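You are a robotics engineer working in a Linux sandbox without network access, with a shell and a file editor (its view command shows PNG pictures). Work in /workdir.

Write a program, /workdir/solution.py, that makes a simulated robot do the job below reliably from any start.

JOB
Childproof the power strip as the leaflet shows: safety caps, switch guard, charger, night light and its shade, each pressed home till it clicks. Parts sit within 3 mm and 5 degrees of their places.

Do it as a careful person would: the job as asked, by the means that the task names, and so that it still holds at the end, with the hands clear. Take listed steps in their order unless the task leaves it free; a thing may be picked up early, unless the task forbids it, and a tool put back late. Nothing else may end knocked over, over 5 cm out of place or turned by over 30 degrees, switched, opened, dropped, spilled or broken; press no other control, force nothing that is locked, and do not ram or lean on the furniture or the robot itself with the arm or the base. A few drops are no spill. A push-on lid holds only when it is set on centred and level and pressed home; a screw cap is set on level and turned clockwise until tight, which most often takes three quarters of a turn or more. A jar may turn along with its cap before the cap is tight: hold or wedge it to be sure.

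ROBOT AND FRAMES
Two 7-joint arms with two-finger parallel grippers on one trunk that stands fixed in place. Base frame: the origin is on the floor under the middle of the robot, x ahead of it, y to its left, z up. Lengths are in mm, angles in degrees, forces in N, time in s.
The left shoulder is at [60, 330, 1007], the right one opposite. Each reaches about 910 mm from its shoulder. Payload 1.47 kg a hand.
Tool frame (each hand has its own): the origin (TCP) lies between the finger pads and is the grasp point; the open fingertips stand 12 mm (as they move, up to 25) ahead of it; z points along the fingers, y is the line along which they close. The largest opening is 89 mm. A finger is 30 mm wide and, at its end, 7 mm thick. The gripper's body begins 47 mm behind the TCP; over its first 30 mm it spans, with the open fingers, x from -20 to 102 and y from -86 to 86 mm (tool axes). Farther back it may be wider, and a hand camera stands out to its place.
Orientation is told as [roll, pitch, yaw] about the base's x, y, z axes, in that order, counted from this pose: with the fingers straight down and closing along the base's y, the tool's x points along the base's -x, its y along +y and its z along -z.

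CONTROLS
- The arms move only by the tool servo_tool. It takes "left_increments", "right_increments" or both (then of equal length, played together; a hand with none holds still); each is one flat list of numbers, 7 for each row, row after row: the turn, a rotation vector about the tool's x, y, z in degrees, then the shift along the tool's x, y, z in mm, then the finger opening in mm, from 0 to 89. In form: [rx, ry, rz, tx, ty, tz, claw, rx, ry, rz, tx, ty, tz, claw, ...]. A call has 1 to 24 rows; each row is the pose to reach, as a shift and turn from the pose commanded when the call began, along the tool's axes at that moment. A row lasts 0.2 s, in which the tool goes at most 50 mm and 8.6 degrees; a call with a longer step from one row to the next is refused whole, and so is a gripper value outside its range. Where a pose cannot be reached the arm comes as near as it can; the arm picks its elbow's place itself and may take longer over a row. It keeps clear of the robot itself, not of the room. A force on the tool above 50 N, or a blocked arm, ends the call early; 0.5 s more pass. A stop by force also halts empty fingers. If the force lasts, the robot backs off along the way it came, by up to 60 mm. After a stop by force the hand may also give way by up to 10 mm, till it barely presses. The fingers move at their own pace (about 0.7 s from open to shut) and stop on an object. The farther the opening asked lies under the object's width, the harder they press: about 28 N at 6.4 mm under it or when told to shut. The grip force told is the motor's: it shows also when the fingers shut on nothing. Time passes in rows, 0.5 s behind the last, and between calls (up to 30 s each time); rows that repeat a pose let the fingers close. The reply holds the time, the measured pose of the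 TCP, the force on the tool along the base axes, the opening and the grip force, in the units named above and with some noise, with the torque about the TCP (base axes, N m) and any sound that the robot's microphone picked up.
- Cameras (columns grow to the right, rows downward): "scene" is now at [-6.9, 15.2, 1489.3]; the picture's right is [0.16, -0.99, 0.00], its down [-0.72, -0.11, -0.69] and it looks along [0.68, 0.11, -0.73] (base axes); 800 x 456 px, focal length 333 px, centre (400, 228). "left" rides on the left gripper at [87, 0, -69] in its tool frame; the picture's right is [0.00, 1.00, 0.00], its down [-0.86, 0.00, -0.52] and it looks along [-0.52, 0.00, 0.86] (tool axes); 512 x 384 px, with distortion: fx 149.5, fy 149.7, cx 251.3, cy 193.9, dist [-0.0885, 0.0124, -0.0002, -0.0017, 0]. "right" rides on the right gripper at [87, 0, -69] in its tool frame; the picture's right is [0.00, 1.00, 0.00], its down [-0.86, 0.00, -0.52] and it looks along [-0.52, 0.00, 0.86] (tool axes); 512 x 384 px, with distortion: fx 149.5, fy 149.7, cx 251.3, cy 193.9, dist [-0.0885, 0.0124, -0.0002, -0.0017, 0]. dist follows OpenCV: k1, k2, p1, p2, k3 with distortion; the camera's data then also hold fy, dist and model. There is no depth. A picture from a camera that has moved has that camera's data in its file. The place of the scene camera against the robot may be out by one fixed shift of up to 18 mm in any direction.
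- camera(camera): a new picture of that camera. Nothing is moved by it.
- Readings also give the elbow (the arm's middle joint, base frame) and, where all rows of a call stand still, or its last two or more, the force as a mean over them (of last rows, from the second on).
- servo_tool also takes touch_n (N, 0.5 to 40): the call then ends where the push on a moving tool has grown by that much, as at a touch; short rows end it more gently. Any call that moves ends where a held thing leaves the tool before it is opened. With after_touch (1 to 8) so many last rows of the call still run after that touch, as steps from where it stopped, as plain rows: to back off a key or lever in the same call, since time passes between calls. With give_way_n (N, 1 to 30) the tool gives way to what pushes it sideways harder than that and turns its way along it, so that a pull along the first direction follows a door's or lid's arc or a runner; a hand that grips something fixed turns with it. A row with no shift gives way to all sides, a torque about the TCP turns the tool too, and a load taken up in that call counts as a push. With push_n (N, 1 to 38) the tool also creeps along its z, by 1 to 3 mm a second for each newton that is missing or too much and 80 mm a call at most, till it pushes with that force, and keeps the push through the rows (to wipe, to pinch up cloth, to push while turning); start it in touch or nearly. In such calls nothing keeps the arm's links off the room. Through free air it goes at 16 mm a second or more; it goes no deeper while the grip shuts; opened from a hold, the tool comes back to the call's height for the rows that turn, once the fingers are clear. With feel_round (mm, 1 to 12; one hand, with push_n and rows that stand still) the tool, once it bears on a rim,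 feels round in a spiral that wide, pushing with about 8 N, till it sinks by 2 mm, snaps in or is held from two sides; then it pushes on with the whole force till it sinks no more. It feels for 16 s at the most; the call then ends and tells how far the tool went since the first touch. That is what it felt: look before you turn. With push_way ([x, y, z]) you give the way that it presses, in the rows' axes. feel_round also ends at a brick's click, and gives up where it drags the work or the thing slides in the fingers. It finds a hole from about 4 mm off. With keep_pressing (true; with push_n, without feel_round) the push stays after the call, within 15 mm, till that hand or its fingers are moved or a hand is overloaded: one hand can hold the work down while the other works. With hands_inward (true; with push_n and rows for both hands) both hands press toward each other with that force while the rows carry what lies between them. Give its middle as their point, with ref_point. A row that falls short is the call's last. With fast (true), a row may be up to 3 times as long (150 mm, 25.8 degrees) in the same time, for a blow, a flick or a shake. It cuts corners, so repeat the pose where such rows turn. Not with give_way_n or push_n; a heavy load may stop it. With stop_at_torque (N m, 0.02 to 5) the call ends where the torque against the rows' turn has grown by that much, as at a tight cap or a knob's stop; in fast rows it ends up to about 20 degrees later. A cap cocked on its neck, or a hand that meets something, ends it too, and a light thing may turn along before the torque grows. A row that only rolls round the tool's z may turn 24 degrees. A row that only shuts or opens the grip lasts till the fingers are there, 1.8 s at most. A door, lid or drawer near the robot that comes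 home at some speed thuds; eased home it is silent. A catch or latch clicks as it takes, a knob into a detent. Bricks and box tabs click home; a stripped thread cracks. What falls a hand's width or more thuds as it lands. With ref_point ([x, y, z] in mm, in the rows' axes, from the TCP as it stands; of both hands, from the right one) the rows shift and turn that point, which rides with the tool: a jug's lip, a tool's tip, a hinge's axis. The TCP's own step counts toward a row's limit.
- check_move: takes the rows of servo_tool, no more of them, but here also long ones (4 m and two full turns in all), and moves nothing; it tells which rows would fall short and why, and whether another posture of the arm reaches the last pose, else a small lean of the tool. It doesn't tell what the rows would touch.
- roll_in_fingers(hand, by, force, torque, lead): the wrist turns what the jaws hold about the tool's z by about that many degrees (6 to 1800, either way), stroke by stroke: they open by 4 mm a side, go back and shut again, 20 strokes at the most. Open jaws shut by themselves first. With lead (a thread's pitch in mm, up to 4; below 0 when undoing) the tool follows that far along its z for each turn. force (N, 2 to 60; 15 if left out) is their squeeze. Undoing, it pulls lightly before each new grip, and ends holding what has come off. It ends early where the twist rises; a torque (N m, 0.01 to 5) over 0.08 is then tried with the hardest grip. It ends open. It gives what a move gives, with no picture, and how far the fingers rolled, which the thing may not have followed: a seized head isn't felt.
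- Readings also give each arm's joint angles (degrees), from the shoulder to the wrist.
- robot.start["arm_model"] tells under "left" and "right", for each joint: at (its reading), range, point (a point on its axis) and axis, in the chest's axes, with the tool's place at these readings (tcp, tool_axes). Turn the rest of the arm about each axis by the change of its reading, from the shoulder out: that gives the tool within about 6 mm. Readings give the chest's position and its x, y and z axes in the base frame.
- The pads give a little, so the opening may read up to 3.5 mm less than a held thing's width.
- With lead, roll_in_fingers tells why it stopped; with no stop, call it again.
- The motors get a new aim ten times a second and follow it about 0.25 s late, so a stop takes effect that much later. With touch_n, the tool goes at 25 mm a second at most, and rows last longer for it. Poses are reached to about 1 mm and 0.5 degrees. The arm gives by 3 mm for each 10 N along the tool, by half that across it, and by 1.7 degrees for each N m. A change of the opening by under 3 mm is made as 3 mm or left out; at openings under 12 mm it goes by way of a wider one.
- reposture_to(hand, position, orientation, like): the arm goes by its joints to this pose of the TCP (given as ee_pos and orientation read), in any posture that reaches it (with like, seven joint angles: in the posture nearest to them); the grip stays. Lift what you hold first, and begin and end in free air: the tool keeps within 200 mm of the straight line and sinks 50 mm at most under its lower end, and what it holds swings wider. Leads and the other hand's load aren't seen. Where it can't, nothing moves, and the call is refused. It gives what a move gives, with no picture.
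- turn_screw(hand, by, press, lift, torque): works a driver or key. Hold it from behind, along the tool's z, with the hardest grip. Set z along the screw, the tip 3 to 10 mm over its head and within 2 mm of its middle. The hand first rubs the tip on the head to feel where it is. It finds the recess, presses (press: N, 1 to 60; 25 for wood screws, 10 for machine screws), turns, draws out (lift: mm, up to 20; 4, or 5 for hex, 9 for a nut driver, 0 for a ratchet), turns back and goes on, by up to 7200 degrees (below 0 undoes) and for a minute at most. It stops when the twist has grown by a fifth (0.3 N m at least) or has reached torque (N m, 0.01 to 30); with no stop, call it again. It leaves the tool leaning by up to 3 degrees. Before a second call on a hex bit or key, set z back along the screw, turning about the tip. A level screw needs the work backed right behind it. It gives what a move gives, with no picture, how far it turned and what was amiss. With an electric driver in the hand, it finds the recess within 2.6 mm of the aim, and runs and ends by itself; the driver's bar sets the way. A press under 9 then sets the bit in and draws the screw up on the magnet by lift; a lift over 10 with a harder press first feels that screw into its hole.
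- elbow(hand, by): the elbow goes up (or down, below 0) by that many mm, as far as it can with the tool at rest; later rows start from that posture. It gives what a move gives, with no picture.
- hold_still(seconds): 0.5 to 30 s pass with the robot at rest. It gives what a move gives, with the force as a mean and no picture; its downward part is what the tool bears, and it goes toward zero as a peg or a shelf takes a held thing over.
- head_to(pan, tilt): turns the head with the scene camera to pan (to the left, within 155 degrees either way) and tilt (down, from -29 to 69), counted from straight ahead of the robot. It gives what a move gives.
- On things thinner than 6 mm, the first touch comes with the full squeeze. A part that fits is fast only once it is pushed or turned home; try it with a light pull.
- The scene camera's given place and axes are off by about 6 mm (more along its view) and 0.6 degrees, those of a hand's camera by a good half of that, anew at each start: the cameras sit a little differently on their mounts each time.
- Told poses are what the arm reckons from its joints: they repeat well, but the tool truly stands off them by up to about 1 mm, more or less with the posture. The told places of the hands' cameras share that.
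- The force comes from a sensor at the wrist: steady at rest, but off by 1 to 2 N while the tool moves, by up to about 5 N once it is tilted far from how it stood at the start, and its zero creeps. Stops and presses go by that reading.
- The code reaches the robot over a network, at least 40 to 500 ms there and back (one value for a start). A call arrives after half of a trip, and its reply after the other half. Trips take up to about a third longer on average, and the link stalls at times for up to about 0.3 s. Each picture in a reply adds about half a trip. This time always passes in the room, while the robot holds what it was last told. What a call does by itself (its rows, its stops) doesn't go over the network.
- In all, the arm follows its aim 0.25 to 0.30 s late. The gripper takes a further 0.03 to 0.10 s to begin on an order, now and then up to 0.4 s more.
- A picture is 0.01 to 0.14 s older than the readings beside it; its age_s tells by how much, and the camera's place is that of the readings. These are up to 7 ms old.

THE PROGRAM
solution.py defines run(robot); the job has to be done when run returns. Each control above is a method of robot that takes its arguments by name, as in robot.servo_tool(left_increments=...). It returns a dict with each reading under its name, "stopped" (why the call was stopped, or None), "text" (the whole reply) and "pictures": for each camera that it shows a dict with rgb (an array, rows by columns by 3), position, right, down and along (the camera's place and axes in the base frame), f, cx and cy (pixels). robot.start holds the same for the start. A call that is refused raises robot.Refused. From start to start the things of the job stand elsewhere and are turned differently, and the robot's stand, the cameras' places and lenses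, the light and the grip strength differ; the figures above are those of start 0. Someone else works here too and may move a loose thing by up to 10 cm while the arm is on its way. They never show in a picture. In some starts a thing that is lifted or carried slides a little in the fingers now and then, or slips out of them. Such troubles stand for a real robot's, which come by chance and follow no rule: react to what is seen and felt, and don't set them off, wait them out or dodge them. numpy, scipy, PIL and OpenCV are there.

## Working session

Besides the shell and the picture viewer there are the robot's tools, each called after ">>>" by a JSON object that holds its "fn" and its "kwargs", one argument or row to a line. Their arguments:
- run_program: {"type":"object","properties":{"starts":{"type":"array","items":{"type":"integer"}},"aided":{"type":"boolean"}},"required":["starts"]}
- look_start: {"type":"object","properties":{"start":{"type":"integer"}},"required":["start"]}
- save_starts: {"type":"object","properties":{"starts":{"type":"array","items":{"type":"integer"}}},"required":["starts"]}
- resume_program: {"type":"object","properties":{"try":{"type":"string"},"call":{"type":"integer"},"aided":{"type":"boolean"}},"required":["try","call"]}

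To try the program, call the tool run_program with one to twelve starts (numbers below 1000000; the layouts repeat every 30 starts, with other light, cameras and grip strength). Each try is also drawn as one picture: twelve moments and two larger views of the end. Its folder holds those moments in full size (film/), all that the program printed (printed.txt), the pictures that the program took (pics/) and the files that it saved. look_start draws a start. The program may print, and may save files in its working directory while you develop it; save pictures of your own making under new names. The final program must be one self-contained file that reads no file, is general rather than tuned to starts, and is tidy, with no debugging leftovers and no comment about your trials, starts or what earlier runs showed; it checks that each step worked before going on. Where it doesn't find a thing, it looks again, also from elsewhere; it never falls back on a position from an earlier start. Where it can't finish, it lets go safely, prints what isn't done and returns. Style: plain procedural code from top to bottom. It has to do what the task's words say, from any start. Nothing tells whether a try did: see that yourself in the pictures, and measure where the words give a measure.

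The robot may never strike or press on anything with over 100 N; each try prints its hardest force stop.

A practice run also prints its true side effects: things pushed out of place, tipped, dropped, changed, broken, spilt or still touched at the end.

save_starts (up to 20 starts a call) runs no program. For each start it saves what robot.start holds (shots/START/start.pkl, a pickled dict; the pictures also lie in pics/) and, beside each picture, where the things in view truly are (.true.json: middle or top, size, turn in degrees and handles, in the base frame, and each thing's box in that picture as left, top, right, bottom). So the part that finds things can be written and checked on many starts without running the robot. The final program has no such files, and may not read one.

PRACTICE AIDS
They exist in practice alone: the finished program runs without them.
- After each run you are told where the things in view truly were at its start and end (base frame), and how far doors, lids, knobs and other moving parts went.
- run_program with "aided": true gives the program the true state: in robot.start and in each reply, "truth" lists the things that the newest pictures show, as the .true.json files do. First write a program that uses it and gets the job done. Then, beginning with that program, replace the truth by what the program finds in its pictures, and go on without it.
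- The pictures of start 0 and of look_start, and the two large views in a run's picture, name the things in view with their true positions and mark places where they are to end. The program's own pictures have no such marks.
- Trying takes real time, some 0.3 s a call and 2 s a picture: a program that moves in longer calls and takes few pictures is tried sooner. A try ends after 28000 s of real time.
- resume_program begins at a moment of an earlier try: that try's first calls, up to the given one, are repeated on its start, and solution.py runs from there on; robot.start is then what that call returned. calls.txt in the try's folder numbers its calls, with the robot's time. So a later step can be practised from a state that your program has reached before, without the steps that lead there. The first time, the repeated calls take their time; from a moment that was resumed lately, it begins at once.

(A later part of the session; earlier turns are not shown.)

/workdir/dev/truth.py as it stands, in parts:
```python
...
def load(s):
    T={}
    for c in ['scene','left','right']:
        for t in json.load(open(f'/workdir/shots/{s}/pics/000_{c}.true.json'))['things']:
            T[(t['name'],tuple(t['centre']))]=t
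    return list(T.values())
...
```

View /workdir/pics/a.png

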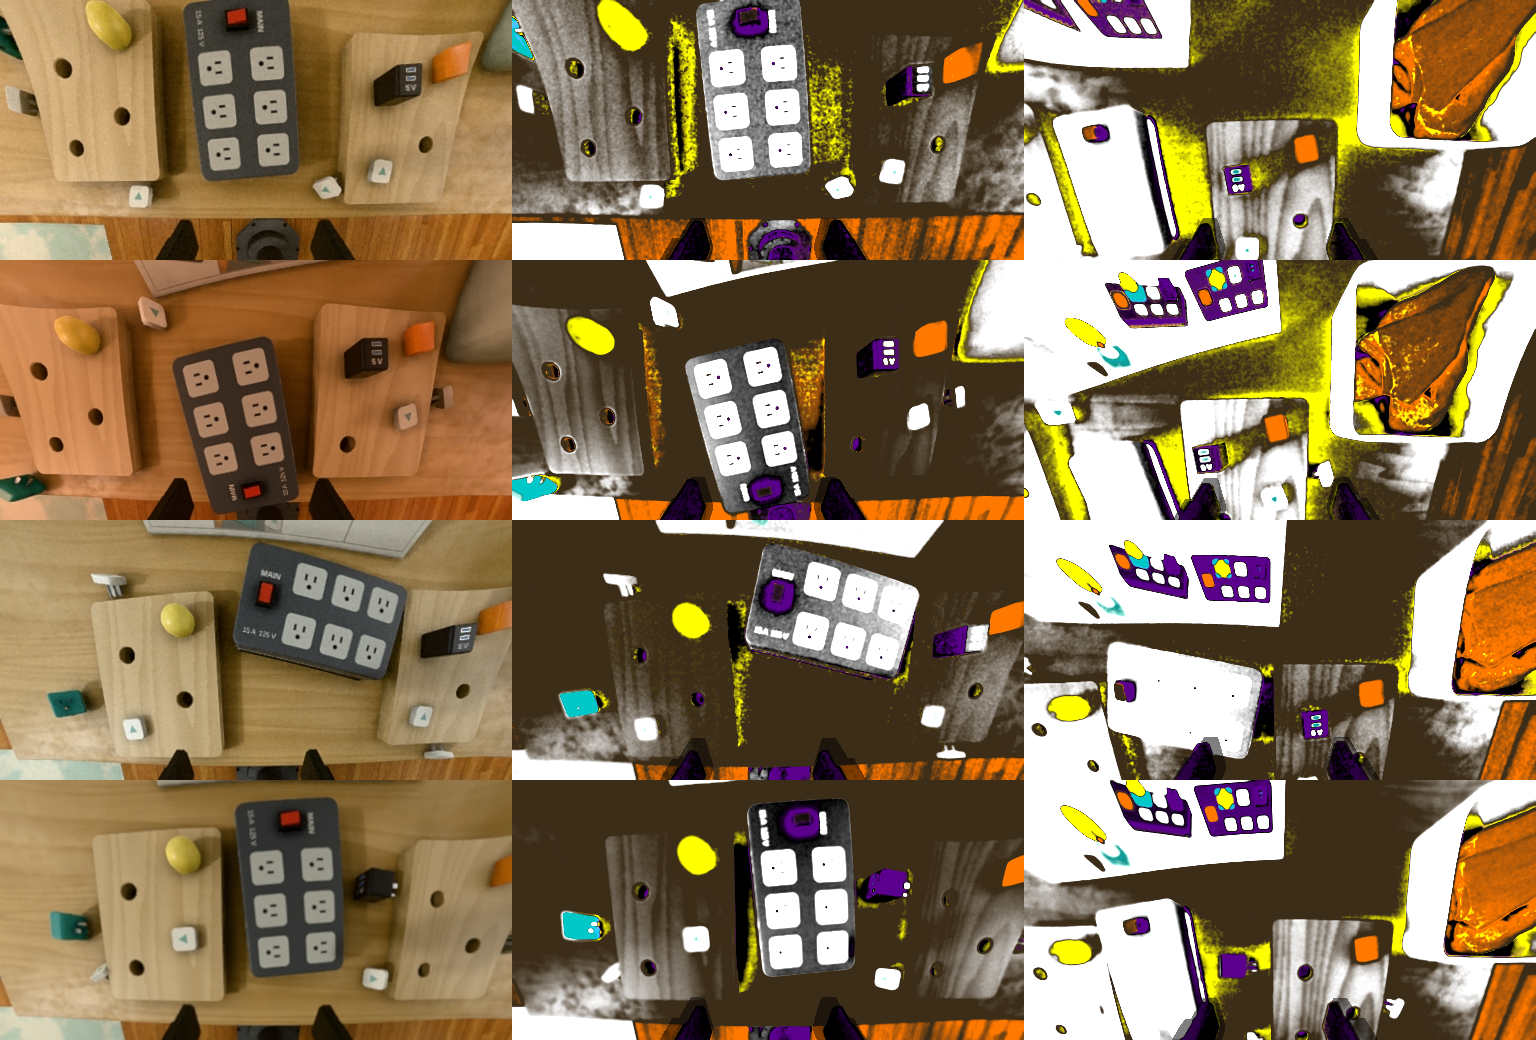

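```bash
cd /workdir; ls; ls dev dev/src runs; cat dev/build.sh; cat dev/src/00_head.py dev/src/10_shapes.py
```

```text
dev
pics
runs
shots
solution.py
start0
dev:
build.sh
cal0.py
col.py
col2.py
collect.py
kin0.py
mos.py
sol.py
src
t.py
truth.py
tv.py
v0.py
x0.py

dev/src:
00_head.py
10_shapes.py
20_vision.py

runs:
002_start1
004_start0
005_start2
006_start2
008_start0
008_start1
008_start13
008_start16
008_start19
008_start21
008_start24
008_start28
008_start3
008_start7
#!/bin/bash
cd /workdir; cat dev/src/*.py > dev/sol.py
"""Childproof the power strip: caps, switch guard, charger, night light, shade.

The hand cameras survey the table and are calibrated on the strip's outlets.
Each part is located by fitting its shape to pictures, stood upright in a
board's hole if it lies awkwardly, and then pressed home till it clicks.
Lengths are in mm and angles in degrees; poses are 4 x 4 matrices.
"""
import itertools

import cv2
import numpy as np
from scipy.optimize import least_squares
from scipy.spatial.transform import Rotation

HANDS = ("left", "right")
W = {}  # what is known of the robot and the table during a run


# ---------------------------------------------------------------- geometry

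def turn(x=0.0, y=0.0, z=0.0):
    T = np.eye(4)
    T[:3, :3] = cv2.Rodrigues(np.radians(np.array([x, y, z], float)))[0]
    return T


def shift(x=0.0, y=0.0, z=0.0):
    T = np.eye(4)
    T[:3, 3] = x, y, z
    return T


def nudge(v):
    return shift(*v[:3]) @ turn(*v[3:6])


def carry(T, points):
    return np.asarray(points, float) @ T[:3, :3].T + T[:3, 3]


def rotvec(T):
    return Rotation.from_matrix(T[:3, :3]).as_rotvec(degrees=True)


def tilt(T):
    return np.degrees(np.arccos(np.clip(T[2, 2], -1, 1)))


def ramp(value, zero, one):
    return np.clip((value - zero) / (one - zero), 0, 1)


inv, norm = np.linalg.inv, np.linalg.norm
DOWN = turn(y=180)  # the tool's pose at orientation [0, 0, 0]


# ------------------------------------------------------------------ shapes
# A shape is a list of convex patches: (material, points, normal). Only flat
# marks have a normal. A part's origin is the middle of its body's underside;
# z points away from the pins and y away from the earth pin.

def outline(w, d, r, z, x=0.0, y=0.0):
    a = np.radians(np.arange(4)[:, None] * 90 + np.linspace(0, 90, 5)).ravel()
    corners = np.repeat([[1, 1], [-1, 1], [-1, -1], [1, -1]], 5, 0) * [w / 2 - r, d / 2 - r]
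    return np.c_[corners + r * np.c_[np.cos(a), np.sin(a)] + [x, y], np.full(20, float(z))]


def solid(material, w, d, r, z0, z1, edge=0.0, x=0.0, y=0.0):
    rings = [(z0, 0), (z1, 0)]
    if edge:
        rings = [(z0, edge), (z0 + 0.3 * edge, 0.3 * edge), (z0 + edge, 0),
                 (z1 - edge, 0), (z1 - 0.3 * edge, 0.3 * edge), (z1, edge)]
    points = [outline(w - 2 * i, d - 2 * i, max(r - i, 0), z, x, y) for z, i in rings]
    return material, np.unique(np.vstack(points).round(3), axis=0), None


def mark(material, points, normal=(0, 0, 1)):
    return material, np.array(points, float), np.array(normal, float)


def pins(material):
    return [solid(material, 1.5, 6.3, 0, -16, 0, x=x, y=4) for x in (-6.35, 6.35)] + [
        solid(material, 4.8, 4.8, 2.4, -19.5, 0, y=-8)]


TIPPED = [(90, 0), (-90, 0), (0, 90), (0, -90)]
DOME = [(21, 0), (21, 12), (19.9, 18.5), (17, 24.4), (12.3, 29), (6.5, 32), (0.5, 33)]

# size: the body that is gripped. rests: turns about x and y in which the part
# can lie on a flat top. symmetry: the turn about z that leaves it unchanged.
PARTS = {
    "cap": dict(
        colour="white", size=(34, 36, 11), pins=19.5, symmetry=360,
        shape=[solid("white", 34, 36, 7, 0, 11, 1.5),
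               mark("arrow", [(-6.5, -4, 11), (6.5, -4, 11), (0, 8, 11)])] + pins("white"),
        rests=[(-15, 0), (-56, 0), (67, 0), (0, 57.5), (0, -57.5), (180, 0)]),
    "guard": dict(
        colour="orange", size=(30, 38, 18), pins=0, symmetry=180,
        shape=[solid("orange", 30, 38, 2, 0, 18, 0.8), mark("hollow", outline(23, 31, 0, 0), (0, 0, -1))],
        rests=[(0, 0), (180, 0)] + TIPPED),
    "charger": dict(
        colour="black", size=(38, 40, 42), pins=19.5, symmetry=360,
        shape=[solid("black", 38, 40, 4, 0, 42, 2.5), mark("print", outline(16, 7, 0, 42, y=-13)),
               mark("port", outline(13, 3, 0, 42, y=9)), mark("port", outline(13, 3, 0, 42, y=-2))] + pins("metal"),
        rests=TIPPED + [(180, 0)]),
    "light": dict(
        colour="teal", size=(42, 44, 24), pins=19.5, symmetry=360,
        shape=[solid("teal", 42, 44, 4, 0, 24, 3),
               mark("dot", carry(shift(0, -22, 11) @ turn(x=90), outline(6, 6, 3, 0)), (0, -1, 0)),
               solid("white", 30, 30, 15, 24, 32), solid("metal", 9, 9, 4.5, 32, 39)] + pins("metal"),
        rests=TIPPED + [(-46, 0), (58, 0), (0, 48), (0, -48), (135, 0), (-135, 0), (0, 135), (0, -135), (-15, 0)]),
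    "shade": dict(
        colour="yellow", size=(42, 42, 18), pins=0, symmetry=1,
        shape=[("yellow", np.vstack([outline(2 * r, 2 * r, r, z) for r, z in DOME]), None),
               mark("hollow", outline(31, 31, 15.5, 0), (0, 0, -1))],
        rests=[(0, 0), (90, 0), (135, 0), (180, 0)]),
}

# The strip's, boards' and bin's origins are the middle of their tops; the
# leaflet's is the middle of its lower edge.
STRIP_HEIGHT, BOARD_HEIGHT, BIN_HEIGHT = 46, 26, 75
OUTLETS = [(x, y) for y in (-34, 34) for x in (-30, 26, 82)]
SWITCH = (-92, 0)
HOLES = [(-75, 45), (-30, -45), (45, 45)]
STRIP = [solid("grey", 236, 140, 14, -STRIP_HEIGHT, 0)] + [
    mark("plate", outline(42, 42, 7, 0, x, y)) for x, y in OUTLETS] + [
    solid("grey", 22, 30, 0, 0, 9, x=SWITCH[0])]
BOARD = [solid("wood", 260, 200, 12, -BOARD_HEIGHT, 0), mark("board", outline(260, 200, 12, 0))] + [
    mark("hole", outline(26.5, 26.5, 13.25, 0, x, y)) for x, y in HOLES]
CAMERA = np.array([87.0, 0, -69])


def tip_reach(opening):
    """How far the fingertips stand ahead of the TCP."""
    return np.interp(opening, [0, 20, 30, 40, 50, 60, 70, 80, 89], [24.6, 25.3, 24.9, 24, 22.9, 21, 18.7, 15.5, 12.4])


def gripper_boxes(opening):
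    """The gripper as boxes in the tool frame: (x range, y range, z range)."""
    tip, y = tip_reach(opening), opening / 2
    knuckle = np.interp(opening, [0, 55, 89], [54, 76, 87])
    boxes = [((-22, 22), (-53, 53), (-80, -47)), ((-37, 37), (-53, 53), (-190, -80)),
             ((70, 103), (-14, 14), (-100, -58))]
    for side in (-1, 1):
        for half, inner, outer, back, front in ((15, y, y + 7, 20, 0), (15, y, y + 11, 40, 20),
                                                (15, y, y + 22, 54, 40), (12, y + 4, knuckle, 95, 54)):
            boxes.append(((-half, half), sorted((side * inner, side * outer)), (tip - back, tip - front)))
    return boxes


def middle(kind, T):
    return carry(T, (0, 0, PARTS[kind]["shape"][0][1][:, 2].max() / 2))


def lowest(kind, T):
    return min(carry(T, points)[:, 2].min() for _, points, _ in PARTS[kind]["shape"])
```

```bash
cd /workdir; cat dev/src/20_vision.py; cat dev/x0.py dev/kin0.py; cat dev/tv.py dev/truth.py dev/mos.py
```

```text
# ---------------------------------------------------------------- pictures

def make_view(name, picture, tool=None, opening=0.0):
    told = np.eye(4)
    told[:3] = np.array([picture[k] for k in ("right", "down", "along", "position")]).T
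    told[:3, :3] = Rotation.from_matrix(told[:3, :3]).as_matrix()
    view = dict(name=name, told=told, tool=tool, rgb=picture["rgb"].astype(np.float32),
                focal=np.array([picture["f"], picture.get("fy", picture["f"])]),
                centre=np.array([picture["cx"], picture["cy"]]), dist=picture.get("dist", np.zeros(5)))
    view["clear"] = np.ones(view["rgb"].shape[:2], np.uint8)
    if tool is not None:
        for box in gripper_boxes(opening):
            corners = carry(tool, list(itertools.product(*[np.linspace(a, b, 4) for a, b in box])))
            if box[0][0] < 0 and box[2][0] > -100:
                cv2.fillConvexPoly(view["clear"], cv2.convexHull(project(view, corners).astype(np.int32)), 0)
        view["clear"][300:] = 0
        view["clear"] = cv2.erode(view["clear"], np.ones((5, 5)))
    return view


def eye(view):
    return view["told"] @ W["mount"][view["name"]]


def project(view, points, camera=None):
    camera = eye(view) if camera is None else camera
    local = (points - camera[:3, 3]) @ camera[:3, :3]
    depth = np.maximum(local[..., 2], 0.2 * np.abs(local[..., :2]).max(-1) + 1e-3)
    x, y = local[..., 0] / depth, local[..., 1] / depth
    k1, k2, p1, p2, _ = view["dist"]
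    r2 = x * x + y * y
    gain = 1 + k1 * r2 + k2 * r2 * r2
    bent = np.stack([x * gain + 2 * p1 * x * y + p2 * (r2 + 2 * x * x),
                     y * gain + 2 * p2 * x * y + p1 * (r2 + 2 * y * y)], -1)
    return bent * view["focal"] + view["centre"]


def sample(image, pixels, mode=cv2.INTER_LINEAR):
    grid = np.ascontiguousarray(pixels if pixels.ndim == 3 else pixels[None], np.float32)
    values = cv2.remap(image, grid, None, mode)
    return values if pixels.ndim == 3 else values[0]


def table_points(step, z):
    """A grid over the work area; rows run along y and columns along x."""
    x, y = np.meshgrid(np.arange(AREA[0][0], AREA[0][1], step), np.arange(AREA[1][0], AREA[1][1], step))
    return np.stack([x, y, np.full(x.shape, float(z))], -1)


AREA = ((360, 1100), (-760, 760))


def wood_colour(view):
    pixels = project(view, table_points(10, W["table"])[16:-16, 10:54])
    rgb = sample(view["rgb"], pixels)[sample(view["clear"], pixels, cv2.INTER_NEAREST) > 0]
    r, g, b = rgb.T
    rgb = rgb[(r > 1.05 * g) & (g > 1.15 * b) & (g > 50)]
    return np.median(rgb, 0) if len(rgb) > 20 else np.array([140.0, 115, 70])


def colours(view):
    """For each material, how likely each pixel is to show it (0 to 1)."""
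    if "maps" not in view:
        smooth = cv2.GaussianBlur(view["rgb"], (0, 0), 0.7) / W["white"][view["name"]].astype(np.float32)
        r, g, b = np.log(smooth + 5).transpose(2, 0, 1)
        red, blue, light = r - g, b - g, g - np.float32(np.log(wood_colour(view)[1]))
        around = cv2.medianBlur((np.clip(g[::2, ::2], 0, 6) * 40).astype(np.uint8), 15) / np.float32(40)
        dip = cv2.resize(around, g.shape[::-1]) - g
        neutral = ramp(blue, -0.33, -0.17) * ramp(red, 0.2, 0.12) * ramp(red, -0.3, -0.15)
        black = ramp(light, -0.95, -1.35)
        maps = dict(
            white=neutral * ramp(light, -0.95, -0.55), black=black * ramp(blue, -1.0, -0.6),
            teal=ramp(red, -0.1, -0.4), arrow=ramp(red, -0.02, -0.16), port=ramp(b - r, 0, 0.2),
            orange=ramp(red, 0.36, 0.48) * ramp(red, 1.0, 0.85) * ramp(blue, 0, -0.2) * (1 - black),
            yellow=ramp(red + 0.2 * blue, 0.07, 0.0) * ramp(blue, -0.3, -0.45) * ramp(red, -0.15, -0.05) * (1 - black),
            plate=ramp(g - cv2.GaussianBlur(g, (0, 0), 10), -0.1, 0.1), print=ramp(light, -1.3, -0.7),
            dot=ramp(dip, 0.3, 0.8) * ramp(red, -0.7, -0.35), hole=ramp(light, -0.4, -0.9), hollow=ramp(dip, 0.1, 0.4),
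            neutral=neutral * (1 - black))
        maps["wood"] = 1 - np.maximum.reduce([neutral, black, maps["teal"], maps["orange"], maps["yellow"]])
        maps["metal"] = 1 - maps["wood"]
        maps["slope"] = ramp(np.hypot(cv2.Sobel(g, -1, 1, 0), cv2.Sobel(g, -1, 0, 1)) / 8, 0.01, 0.06)
        view["maps"] = {k: m.astype(np.float32) for k, m in maps.items()}
    return view["maps"]


def plan_view(views, material, z, step):
    """The views' evidence for a material on the level z (-1 to 1), seen from above."""
    points = table_points(step, z)
    total, weight = 0, 1e-4
    for view in views:
        pixels = project(view, points)
        seen = sample(view["clear"], pixels, cv2.INTER_NEAREST) * (200 / norm(points - eye(view)[:3, 3], axis=2)) ** 3
        total = total + seen * (2 * sample(colours(view)[material], pixels) - 1)
        weight = weight + seen
    return (total / weight).astype(np.float32)


# ----------------------------------------------------------- shape fitting

def paint(view, things, corner, size):
    """Which patch shows at each pixel of a window. Things are (shape, pose), far ones first."""
    camera = eye(view)
    ids, drawn = np.zeros(size[::-1], np.uint8), [None]
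    for number, (shape, T) in enumerate(things):
        spot = (camera[:3, 3] - T[:3, 3]) @ T[:3, :3]
        order, gap = [], 0
        for index, (_, points, normal) in enumerate(shape):
            if normal is None:
                gap = max(points[:, 2].min() - spot[2], spot[2] - points[:, 2].max())
            if normal is None or normal @ (spot - points[0]) > 0.15 * norm(spot - points[0]):
                order.append((-gap, index))
        for _, index in sorted(order):
            material, points, normal = shape[index]
            pixels = project(view, carry(T, points), camera)
            hull = cv2.convexHull(pixels.astype(np.float32), returnPoints=False)[:, 0]
            inset = pixels[hull] - 0.5 * np.sign(pixels[hull] - pixels[hull].mean(0)) - corner
            cv2.fillConvexPoly(ids, (inset * 16).round().astype(np.int32), len(drawn), shift=4)
            drawn.append((number, material, points[hull], pixels[hull], normal is not None))
    return ids, drawn


def window(view, shape, T, margin):
    pixels = project(view, carry(T, np.vstack([points for _, points, _ in shape])))
    limit = np.array(view["clear"].shape[::-1])
    low = np.clip(pixels.min(0) - margin, 0, limit - 2).astype(int)
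    high = np.clip(pixels.max(0) + margin, low + 2, limit).astype(int)
    return low, high - low


def find_edges(view, shape, T, reach, in_front=(), held=False):
    """Points on the shape's visible outlines, their normals and the pixels where the picture has them."""
    corner, size = window(view, shape, T, 6)
    ids, drawn = paint(view, [(shape, T), *in_front], corner, size)
    maps, steps = colours(view), np.arange(-reach - 2.5, reach + 2.6, 0.5)
    materials = np.array([""] + [d[1] if d[0] == 0 else "other" for d in drawn[1:]])
    found, expected = [(np.zeros((0, 3)), np.zeros((0, 2)), np.zeros((0, 2)))], 0
    for number, material, corners, hull, _ in drawn[1:]:
        if number or material not in ("white", "black", "teal", "orange", "yellow", "arrow", "plate", "hole", "board"):
            continue
        sides = np.roll(hull, -1, 0) - hull
        length = np.r_[0, np.cumsum(norm(sides, axis=1))]
        if not 12 < length[-1] < 3000:
            continue
        along = np.arange(0.5, length[-1], max(2, length[-1] / 70))
        k = np.searchsorted(length, along) - 1
        ways = (np.roll(corners, -1, 0) - corners)[k]
        points = corners[k] + ways * ((along - length[k]) / (length[k + 1] - length[k]))[:, None]
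        pixels = project(view, carry(T, points))
        way = project(view, carry(T, points + 0.01 * ways)) - pixels
        normals = np.c_[way[:, 1], -way[:, 0]] / (norm(way, axis=1)[:, None] + 1e-9)
        inner, outer = (materials[sample(ids, pixels + s * normals - corner, cv2.INTER_NEAREST)] for s in (-1.5, 2))
        usable = (inner == material) & (outer != material) & (outer != "other")
        clear = sample(view["clear"], pixels + 2 * normals, cv2.INTER_NEAREST) > 0
        usable &= clear | (held and material != "black")
        if not usable.any():
            continue
        points, pixels, normals = points[usable], pixels[usable], normals[usable]
        lines = pixels[:, None] + steps[:, None] * normals[:, None]
        profile = cv2.blur(sample(view["rgb"], lines, cv2.INTER_CUBIC), (2, 1))
        slope = norm(profile[:, 7:-4] - profile[:, 4:-7], axis=2)
        fits = np.exp(-0.5 * (steps[5:-6] / reach) ** 2) * np.ones_like(slope)
        if material != "board":
            inside = sample(maps[material], lines)
            fits *= np.maximum(inside[:, 1:-10] - inside[:, 10:-1], 0) + 0.02
        peaks = (slope[:, 1:-1] >= slope[:, :-2]) & (slope[:, 1:-1] >= slope[:, 2:])
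        merit = peaks * np.sqrt(slope[:, 1:-1]) * fits[:, 1:-1]
        row, k = np.arange(len(points)), merit.argmax(1) + 1
        a, b, c = slope[row, k - 1], slope[row, k], slope[row, k + 1]
        offset = steps[5 + k] + 0.25 * (a - c) / np.minimum(a - 2 * b + c, -1e-6)
        good = (merit.max(1) > 0.5) & (b > 9)
        found.append((points[good], normals[good], (pixels + offset[:, None] * normals)[good]))
        expected += len(points)
    return [np.vstack(column) for column in zip(*found)] + [expected]


def edge_errors(view, edges, T, camera=None):
    points, normals, pixels, _ = edges
    return ((project(view, carry(T, points), camera) - pixels) * normals).sum(1)


def settle(errors, start, give, scale):
    """Robust least squares; each value may leave zero by about its give."""
    values, free = np.array(start, float), np.flatnonzero(give)
    for _ in range(3):
        now = errors(values)
        slopes = np.array([(errors(values + 0.01 * np.eye(len(values))[i]) - now) / 0.01 for i in free]).T
        weights = 1 / (1 + (now / scale) ** 2)
        spring = 1 / np.asarray(give, float)[free] ** 2
        values[free] -= np.linalg.solve(slopes.T * weights @ slopes + np.diag(spring),
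                                        slopes.T * weights @ now + spring * values[free])
    return values


def fit(views, shape, T, give, axes=None, reaches=(6, 3, 2), in_front=(), held=False):
    """Move a pose onto the pictures' edges. Returns it and the share of its outline that was found.

    give limits the shifts and turns along the given axes (the base's if none are given).
    """
    pivot = np.eye(4) if axes is None else axes.copy()
    pivot[:3, 3] = carry(T, shape[0][1].mean(0))
    local, values = inv(pivot) @ T, np.zeros(6)
    for reach in reaches:
        edges = [find_edges(view, shape, pivot @ nudge(values) @ local, reach, in_front, held) for view in views]

        def errors(v):
            return np.concatenate([edge_errors(view, e, pivot @ nudge(v) @ local) for view, e in zip(views, edges)])
        values = settle(errors, values, give, reach / 4)
    return pivot @ nudge(values) @ local, (np.abs(errors(values)) < 1).sum() / max(sum(e[3] for e in edges), 20)


MARK_WEIGHT = dict(arrow=3, dot=6, print=2, port=1, hollow=0.5, metal=0.5)


def likeness(views, kind, T):
    """How well the colours bear out a part's pose: (a sum over its pixels, that sum's share of the most)."""
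    shape, total, area = PARTS[kind]["shape"], 0.0, 1e-6
    for view in views:
        (x, y), (w, h) = window(view, shape, T, 1)
        ids, drawn = paint(view, [(shape, T)], (x, y), (w, h))
        ids *= view["clear"][y:y + h, x:x + w]
        for index, (_, material, _, _, flat) in enumerate(drawn[1:], 1):
            covered = ids == index
            votes = 2 * colours(view)[material][y:y + h, x:x + w][covered] - 1
            total += MARK_WEIGHT.get(material, 1) * votes.sum()
            if flat:
                total += (2 * colours(view)["metal"][y:y + h, x:x + w][covered] - 1).sum()
            area += len(votes)
    return total, total / area

import numpy as np, pickle, os, sys, time
from scipy.spatial.transform import Rotation as Rot
R0=np.diag([-1.,1,-1])
def ori(rpy): return Rot.from_euler('xyz',rpy,degrees=True).as_matrix()@R0
def rpy(R): return Rot.from_matrix(R@R0).as_euler('xyz',degrees=True)
def rv(axis,deg): return Rot.from_rotvec(np.array(axis,float)/np.linalg.norm(axis)*np.radians(deg)).as_matrix()
S={}
def pose(h): return np.array(S['r'][h+'_ee_pos']),ori(S['r'][h+'_orientation'])
def brief(h):
    r=S['r'];print('  ',round(r['t'],1),h,r[h+'_ee_pos'],r[h+'_orientation'],'F',r[h+'_force'],'T',r[h+'_wrist_torque'],'w',r[h+'_grip_width'],r[h+'_grasp_force'],'stop',r['stopped'],{k:v for k,v in r.items() if 'sound' in k or 'heard' in k})
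def move(robot,h,p,R,g,step=45,n=None,**kw):
    for it in range(6):
        p0,Rc=pose(h)
        d=Rc.T@(np.array(p,float)-p0); w=Rot.from_matrix(Rc.T@R).as_rotvec(degrees=True)
        m=max(1,int(np.ceil(max(np.linalg.norm(d)/step,np.linalg.norm(w)/8))),n or 1)
        rows=[]
        for i in range(1,min(m,24)+1): rows+=list(w*i/m)+list(d*i/m)+[g]
        S['r']=robot.servo_tool(**{h+'_increments':[float(x) for x in rows]},**kw)
        if m<=24 or S['r']['stopped']: break
    brief(h)
    return S['r']
def tool(yaw,pitch=0): # pitch>0: fingers point away from the camera side
    return rv([0,0,1],yaw)@rv([0,1,0],-pitch)@R0
def view(robot,h,target,R,dist,off=0):
    c=np.array([87,0,-69.]);a=rv([0,1,0],off)@np.array([-.52,0,.855])
    p=np.array(target)-R@(c+a*dist)
    move(robot,h,p,R,89)
    return robot.camera(camera=h)
SH={'left':np.array([60.,330,1007]),'right':np.array([60.,-330,1007])}
LO=np.array([-175,-116,-175,-3,-175,-95,-175.]);HI=np.array([175,118,175,181,175,178,175.])
def Ry(a):
    c,s=np.cos(a),np.sin(a);o=np.zeros_like(c)
    return np.stack([c,o,s,o,o+1,o,-s,o,c],-1).reshape(np.shape(a)+(3,3))
def Rz(a):
    c,s=np.cos(a),np.sin(a);o=np.zeros_like(c)
    return np.stack([c,-s,o,s,c,o,o,o,o+1],-1).reshape(np.shape(a)+(3,3))
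def ik(h,p,R):
    q7=np.radians(np.arange(-171,172,3.))
    R6=R@np.diag([-1.,-1,1])@Rz(-q7)
    W=p-R6@np.array([-76,0,246.8]);v=W-SH[h];d=np.linalg.norm(v,axis=1);u=v/d[:,None]
    c=(d*d-297.67**2-351.16**2)/(2*297.67*351.16)
    q4=np.arccos(np.clip(c,-1,1))+np.radians(22.91)
    e=np.array([52.5,0,293])+Ry(q4)@np.array([-77.5,0,342.5]);be=np.arctan2(e[:,0],e[:,2])
    y6=R6[:,:,1];uy=(u*y6).sum(1);e1=y6-uy[:,None]*u;n1=np.linalg.norm(e1,axis=1)+1e-9;e1/=n1[:,None];e2=np.cross(u,e1)
    cf=-uy/np.tan(q4-be)/n1;ok=(abs(c)<1)&(abs(cf)<=1);cf=np.clip(cf,-1,1)
    Q=[];El=[];Ws=[]
    for s in(1,-1):
        m=cf[:,None]*e1+s*np.sqrt(1-cf*cf)[:,None]*e2
        R3=np.stack([m,np.cross(u,m),u],-1)@Ry(-be)
        A=np.swapaxes(R3@Ry(q4),1,2)@R6
        q5=np.arctan2(-A[:,0,1],A[:,1,1]);q6=np.arctan2(-A[:,2,0],A[:,2,2])
        for t in(1,-1):
            q2=t*np.arccos(np.clip(R3[:,2,2],-1,1));q1=np.arctan2(t*R3[:,1,2],t*R3[:,0,2]);q3=np.arctan2(t*R3[:,2,1],-t*R3[:,2,0])
            q=np.degrees(np.stack([q1,q2,q3,q4,q5,q6,q7],1))
            if h=='left': q[:,::2]*=-1
            k=ok&(q>LO+3).all(1)&(q<HI-3).all(1)
            Q.append(q[k]);El.append((SH[h]+R3@np.array([52.5,0,293]))[k]);Ws.append(W[k])
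    return np.vstack(Q),np.vstack(El),np.vstack(Ws)
def best(h,p,R):
    Q,E,W=ik(h,np.array(p,float),R)
    if not len(Q): return None
    sg=1 if h=='left' else -1
    want=SH[h]+np.array([0,sg*150,260])
    c=np.linalg.norm(E-want,axis=1)/100+((Q/np.array([90,200,90,1e9,110,200,140]))**2).sum(1)
    return Q[c.argmin()]
def go(robot,h,p,R):
    q=best(h,p,R)
    try:
        S['r']=robot.reposture_to(hand=h,position=[float(x) for x in p],orientation=[float(x) for x in rpy(R)],**({} if q is None else dict(like=[float(x) for x in q])))
        brief(h);print('     want',None if q is None else q.round(),'got',S['r'][h+'_joint angles']);return True
    except robot.Refused as e:
        print('refused',h,p,rpy(R).round(),q,e);return False
import sys,glob,pickle,time;sys.path.insert(0,'/workdir/dev')
from sol import *
import sol
np.set_printoptions(precision=2,suppress=True,linewidth=200)
def toolpose(st,h): 
    T=np.eye(4);T[:3,:3]=Rotation.from_euler('xyz',st[h+'_orientation'],degrees=True).as_matrix();T=T@DOWN;T[:3,3]=st[h+'_ee_pos'];return T
def load(s):
    D=pickle.load(open(f'/workdir/runs/008_start{s}/data.pkl','rb'))
    W.clear();W.update(table=740.,mount={k:np.eye(4) for k in('scene','left','right')},white={})
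    V=[]
    for l in D['L']:
        h=l['cam'];v=make_view(h,l['pic']) if h=='scene' else make_view(h,l['pic'],toolpose(l['state'],h),l['state'][h+'_grip_width'])
        v['tag']=l['tag'];V.append(v)
    for h in W['mount']:
        c=np.median([wood_colour(v) for v in V if v['name']==h and v['tag'] in('scene','survey')],0)/[1.21,1,.66];W['white'][h]=c/c[1]
    return V,D['T']
def labels(v):
    m=colours(v);im=np.zeros(v['rgb'].shape)
    for k,c in dict(white=(255,255,255),black=(90,0,140),teal=(0,200,200),orange=(255,120,0),yellow=(255,255,0),wood=(60,45,25)).items(): im+=m[k][...,None]*c
    return (im.clip(0,255)*(.5+.5*v['clear'][...,None])).astype(np.uint8)
STARTS=[0,1,3,7,13,16,19,21,24,28]
if __name__=='__main__':
    R=[]
    for s in(1,13,24,28):
        V,T=load(s);print(W['white']);S=[v for v in V if v['tag']=='survey']
        R.append(np.hstack([S[3]['rgb'][:260].astype(np.uint8),labels(S[3])[:260],labels(S[6])[:260]]))
    cv2.imwrite('pics/a.png',np.vstack(R)[:,:,::-1])
import json,glob,sys
def load(s):
    T={}
    for c in ['scene','left','right']:
        for t in json.load(open(f'/workdir/shots/{s}/pics/000_{c}.true.json'))['things']:
            T[(t['name'],tuple(t['centre']))]=t
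    return list(T.values())
if __name__=='__main__':
  for s in range(30):
    print('---',s)
    for t in sorted(load(s),key=lambda t:t['name']):
        print('  ',t['name'][:22].ljust(22),[int(x) for x in t['centre']],[int(x) for x in t['size']],t['yaw'],t['tilt'],[int(x) for x in t['foot_top_z']],{k:v for k,v in t.items() if k not in('name','centre','size','yaw','tilt','foot_top_z','box')} or '')
import cv2,sys,numpy as np,glob,os
def mos(files,out,cols=3,scale=1.0,crop=None):
    ims=[]
    for f in files:
        im=cv2.imread(f)
        if crop: im=im[crop[1]:crop[3],crop[0]:crop[2]]
        im=cv2.resize(im,None,fx=scale,fy=scale,interpolation=cv2.INTER_CUBIC).copy()
        cv2.putText(im,os.path.basename(f)[:-4],(3,14),0,.5,(0,255,255),1);ims.append(im)
    h=max(i.shape[0] for i in ims);w=max(i.shape[1] for i in ims)
    ims=[cv2.copyMakeBorder(i,0,h-i.shape[0],0,w-i.shape[1],0) for i in ims]
    while len(ims)%cols: ims.append(np.zeros_like(ims[0]))
    cv2.imwrite(out,np.vstack([np.hstack(ims[i:i+cols]) for i in range(0,len(ims),cols)]))
```

```bash
cd /workdir; cat dev/collect.py | tail -n 60; python3 - <<'E'
import sys;sys.path.insert(0,'dev')
from truth import load
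for s in (1,2,5):
    print('--',s)
    for t in sorted(load(s),key=lambda t:t['name']): print({k:v for k,v in t.items() if k!='box'})
E
```

```text
            q2=t*np.arccos(np.clip(R3[:,2,2],-1,1));q1=np.arctan2(t*R3[:,1,2],t*R3[:,0,2]);q3=np.arctan2(t*R3[:,2,1],-t*R3[:,2,0])
            q=np.degrees(np.stack([q1,q2,q3,q4,q5,q6,q7],1))
            if h=='left': q[:,::2]*=-1
            k=ok&(q>LO+3).all(1)&(q<HI-3).all(1)
            Q.append(q[k]);El.append((SH[h]+R3@np.array([52.5,0,293]))[k]);Ws.append(W[k])
    return np.vstack(Q),np.vstack(El),np.vstack(Ws)
def best(h,p,R):
    Q,E,W=ik(h,np.array(p,float),R)
    if not len(Q): return None
    sg=1 if h=='left' else -1
    want=SH[h]+np.array([0,sg*150,260])
    c=np.linalg.norm(E-want,axis=1)/100+((Q/np.array([90,200,90,1e9,110,200,140]))**2).sum(1)
    return Q[c.argmin()]
def go(robot,h,p,R):
    q=best(h,p,R)
    try:
        S['r']=robot.reposture_to(hand=h,position=[float(x) for x in p],orientation=[float(x) for x in rpy(R)],**({} if q is None else dict(like=[float(x) for x in q])))
        brief(h);print('     want',None if q is None else q.round(),'got',S['r'][h+'_joint angles']);return True
    except robot.Refused as e:
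        print('refused',h,p,rpy(R).round(),q,e);return False
def brief(h): pass
L=[];T={}
def snap(robot,c,tag):
    r=robot.camera(camera=c);p=r['pictures'][c]
    for t in r['truth']: T[(t['name'],tuple(t['centre']))]=t
    L.append(dict(tag=tag,cam=c,pic=p,state={k:v for k,v in S['r'].items() if k.startswith(c)},truth=r['truth']))
def go(robot,h,p,R):
    q=best(h,p,R)
    if q is None: return False
    try:
        S['r']=robot.reposture_to(hand=h,position=[float(x) for x in p],orientation=[float(x) for x in rpy(R)],like=[float(x) for x in q]);return True
    except robot.Refused as e:
        print('refused',h,np.round(p),rpy(R).round(),q.round(),e);return False
C=np.array([87,0,-69.])
def run(robot):
    S['r']=robot.start
    for h,sg in(('left',1),('right',-1)): go(robot,h,[330,sg*520,1000],tool(180))
    robot.head_to(pan=0,tilt=48);snap(robot,'scene','scene')
    for h,sg in(('left',1),('right',-1)):
        for x,y in((590,420),(720,400),(720,130),(590,120)):
            R=tool(180,-20)
            if go(robot,h,np.array([x,sg*y,1000])-R@C,R): snap(robot,h,'survey')
        s=[t for t in T.values() if t['name']=='power strip'][0]
        for yaw,pit in((180,-15),(90,0),(270,0),(10,0)):
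            R=tool(yaw,pit);a=rv([0,1,0],12)@np.array([-.52,0,.855])
            c=np.array([s['centre'][0]-15,s['centre'][1],786]);p=c-R@(C+a*175)
            if go(robot,h,p,R): snap(robot,h,'cal')
        for t in list(T.values()):
            c=np.array(t['centre'])
            if max(t.get('size',[99]))>70 or (c[1]>s['centre'][1])!=(h=='left'): continue
            d=c-SH[h];az=np.degrees(np.arctan2(d[1],d[0]))
            for dy,off in((-40,-5),(40,20)):
                for pit in(0,15,30):
                    R=rv([0,0,1],az)@rv([0,1,0],-pit)@tool(180+dy);a=R@rv([0,1,0],off)@np.array([-.52,0,.855])
                    p=c-R@C-a*100;p=p-a*(845-p[2])/-a[2]
                    if best(h,p+[8,0,0],R) is not None:
                        if go(robot,h,p,R): snap(robot,h,('part',t))
                        break
        go(robot,h,[330,sg*520,1000],tool(180))
    pickle.dump(dict(L=L,T=list(T.values())),open('data.pkl','wb'))
-- 1
{'name': 'left plug parts board', 'centre': [694.0, 365.0, 753.0], 'size': [200.0, 260.0, 26.0], 'yaw': -90.0, 'tilt': 0, 'foot_top_z': [740.0, 766.0]}
{'name': 'night light shade', 'centre': [779.0, 315.0, 782.0], 'size': [42.0, 42.0, 33.0], 'yaw': -90.0, 'tilt': 0, 'foot_top_z': [766.0, 799.0]}
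{'name': 'outlet safety cap', 'centre': [694.0, 492.0, 752.0], 'size': [34.0, 36.0, 31.0], 'yaw': -104.0, 'tilt': 57, 'foot_top_z': [729.0, 775.0]}
{'name': 'outlet safety cap', 'centre': [534.0, 306.0, 753.0], 'size': [34.0, 36.0, 31.0], 'yaw': -92.0, 'tilt': 16, 'foot_top_z': [733.0, 773.0]}
{'name': 'outlet safety cap', 'centre': [579.0, -85.0, 761.0], 'size': [34.0, 36.0, 31.0], 'yaw': -94.0, 'tilt': 0, 'foot_top_z': [746.0, 777.0]}
{'name': 'outlet safety cap', 'centre': [555.0, -10.0, 752.0], 'size': [34.0, 36.0, 31.0], 'yaw': 41.0, 'tilt': 55, 'foot_top_z': [728.0, 776.0]}
{'name': 'plug-in night light', 'centre': [788.0, 497.0, 761.0], 'size': [42.0, 44.0, 59.0], 'yaw': -80.0, 'tilt': 90, 'foot_top_z': [740.0, 782.0]}
{'name': 'power strip', 'centre': [686.0, 132.0, 767.0], 'size': [236.0, 140.0, 55.0], 'yaw': -175.0, 'tilt': 0, 'foot_top_z': [740.0, 795.0]}
{'name': 'right plug parts board', 'centre': [655.0, -129.0, 753.0], 'size': [200.0, 260.0, 26.0], 'yaw': -89.0, 'tilt': 0, 'foot_top_z': [740.0, 766.0]}
{'name': 'switch guard', 'centre': [741.0, -178.0, 775.0], 'size': [30.0, 38.0, 18.0], 'yaw': -77.0, 'tilt': 0, 'foot_top_z': [766.0, 784.0]}
{'name': 'wall charger', 'centre': [699.0, -83.0, 777.0], 'size': [38.0, 40.0, 62.0], 'yaw': -83.0, 'tilt': 0, 'foot_top_z': [746.0, 808.0]}
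-- 2
{'name': 'left plug parts board', 'centre': [601.0, 347.0, 753.0], 'size': [200.0, 260.0, 26.0], 'yaw': -93.0, 'tilt': 0, 'foot_top_z': [740.0, 766.0]}
{'name': 'night light shade', 'centre': [684.0, 292.0, 782.0], 'size': [42.0, 42.0, 33.0], 'yaw': -93.0, 'tilt': 0, 'foot_top_z': [766.0, 799.0]}
{'name': 'outlet safety cap', 'centre': [514.0, 214.0, 752.0], 'size': [34.0, 36.0, 31.0], 'yaw': -156.0, 'tilt': 57, 'foot_top_z': [729.0, 775.0]}
{'name': 'outlet safety cap', 'centre': [569.0, 303.0, 761.0], 'size': [34.0, 36.0, 31.0], 'yaw': 0.0, 'tilt': 0, 'foot_top_z': [746.0, 777.0]}
{'name': 'outlet safety cap', 'centre': [469.0, -112.0, 752.0], 'size': [34.0, 36.0, 31.0], 'yaw': -8.0, 'tilt': 57, 'foot_top_z': [729.0, 775.0]}
{'name': 'outlet safety cap', 'centre': [592.0, -235.0, 761.0], 'size': [34.0, 36.0, 31.0], 'yaw': 178.0, 'tilt': 0, 'foot_top_z': [746.0, 777.0]}
{'name': 'plug-in night light', 'centre': [649.0, 389.0, 775.0], 'size': [42.0, 44.0, 59.0], 'yaw': -96.0, 'tilt': 0, 'foot_top_z': [746.0, 805.0]}
{'name': 'power strip', 'centre': [620.0, 14.0, 767.0], 'size': [236.0, 140.0, 55.0], 'yaw': 178.0, 'tilt': 0, 'foot_top_z': [740.0, 795.0]}
{'name': 'switch guard', 'centre': [707.0, -248.0, 775.0], 'size': [30.0, 38.0, 18.0], 'yaw': -82.0, 'tilt': 0, 'foot_top_z': [766.0, 784.0]}
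{'name': 'wall charger', 'centre': [673.0, -150.0, 777.0], 'size': [38.0, 40.0, 62.0], 'yaw': -88.0, 'tilt': 0, 'foot_top_z': [746.0, 808.0]}
-- 5
{'name': 'left plug parts board', 'centre': [636.0, 377.0, 753.0], 'size': [200.0, 260.0, 26.0], 'yaw': -83.0, 'tilt': 0, 'foot_top_z': [740.0, 766.0]}
{'name': 'night light shade', 'centre': [727.0, 338.0, 782.0], 'size': [42.0, 42.0, 33.0], 'yaw': -83.0, 'tilt': 0, 'foot_top_z': [766.0, 799.0]}
{'name': 'outlet safety cap', 'centre': [546.0, 502.0, 752.0], 'size': [34.0, 36.0, 31.0], 'yaw': 33.0, 'tilt': 55, 'foot_top_z': [728.0, 776.0]}
{'name': 'outlet safety cap', 'centre': [547.0, 239.0, 752.0], 'size': [34.0, 36.0, 31.0], 'yaw': -96.0, 'tilt': 57, 'foot_top_z': [729.0, 775.0]}
{'name': 'outlet safety cap', 'centre': [482.0, -166.0, 752.0], 'size': [34.0, 36.0, 31.0], 'yaw': -130.0, 'tilt': 57, 'foot_top_z': [729.0, 775.0]}
{'name': 'outlet safety cap', 'centre': [653.0, -261.0, 752.0], 'size': [34.0, 36.0, 31.0], 'yaw': 86.0, 'tilt': 57, 'foot_top_z': [729.0, 775.0]}
{'name': 'plug-in night light', 'centre': [676.0, 428.0, 775.0], 'size': [42.0, 44.0, 59.0], 'yaw': -86.0, 'tilt': 0, 'foot_top_z': [746.0, 805.0]}
{'name': 'power strip', 'centre': [660.0, 120.0, 767.0], 'size': [236.0, 140.0, 55.0], 'yaw': -90.0, 'tilt': 0, 'foot_top_z': [740.0, 795.0]}
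{'name': 'right plug parts board', 'centre': [630.0, -130.0, 753.0], 'size': [200.0, 260.0, 26.0], 'yaw': -90.0, 'tilt': 0, 'foot_top_z': [740.0, 766.0]}
{'name': 'switch guard', 'centre': [715.0, -180.0, 775.0], 'size': [30.0, 38.0, 18.0], 'yaw': -78.0, 'tilt': 0, 'foot_top_z': [766.0, 784.0]}
{'name': 'wall charger', 'centre': [675.0, -85.0, 777.0], 'size': [38.0, 40.0, 62.0], 'yaw': -84.0, 'tilt': 0, 'foot_top_z': [746.0, 808.0]}
```

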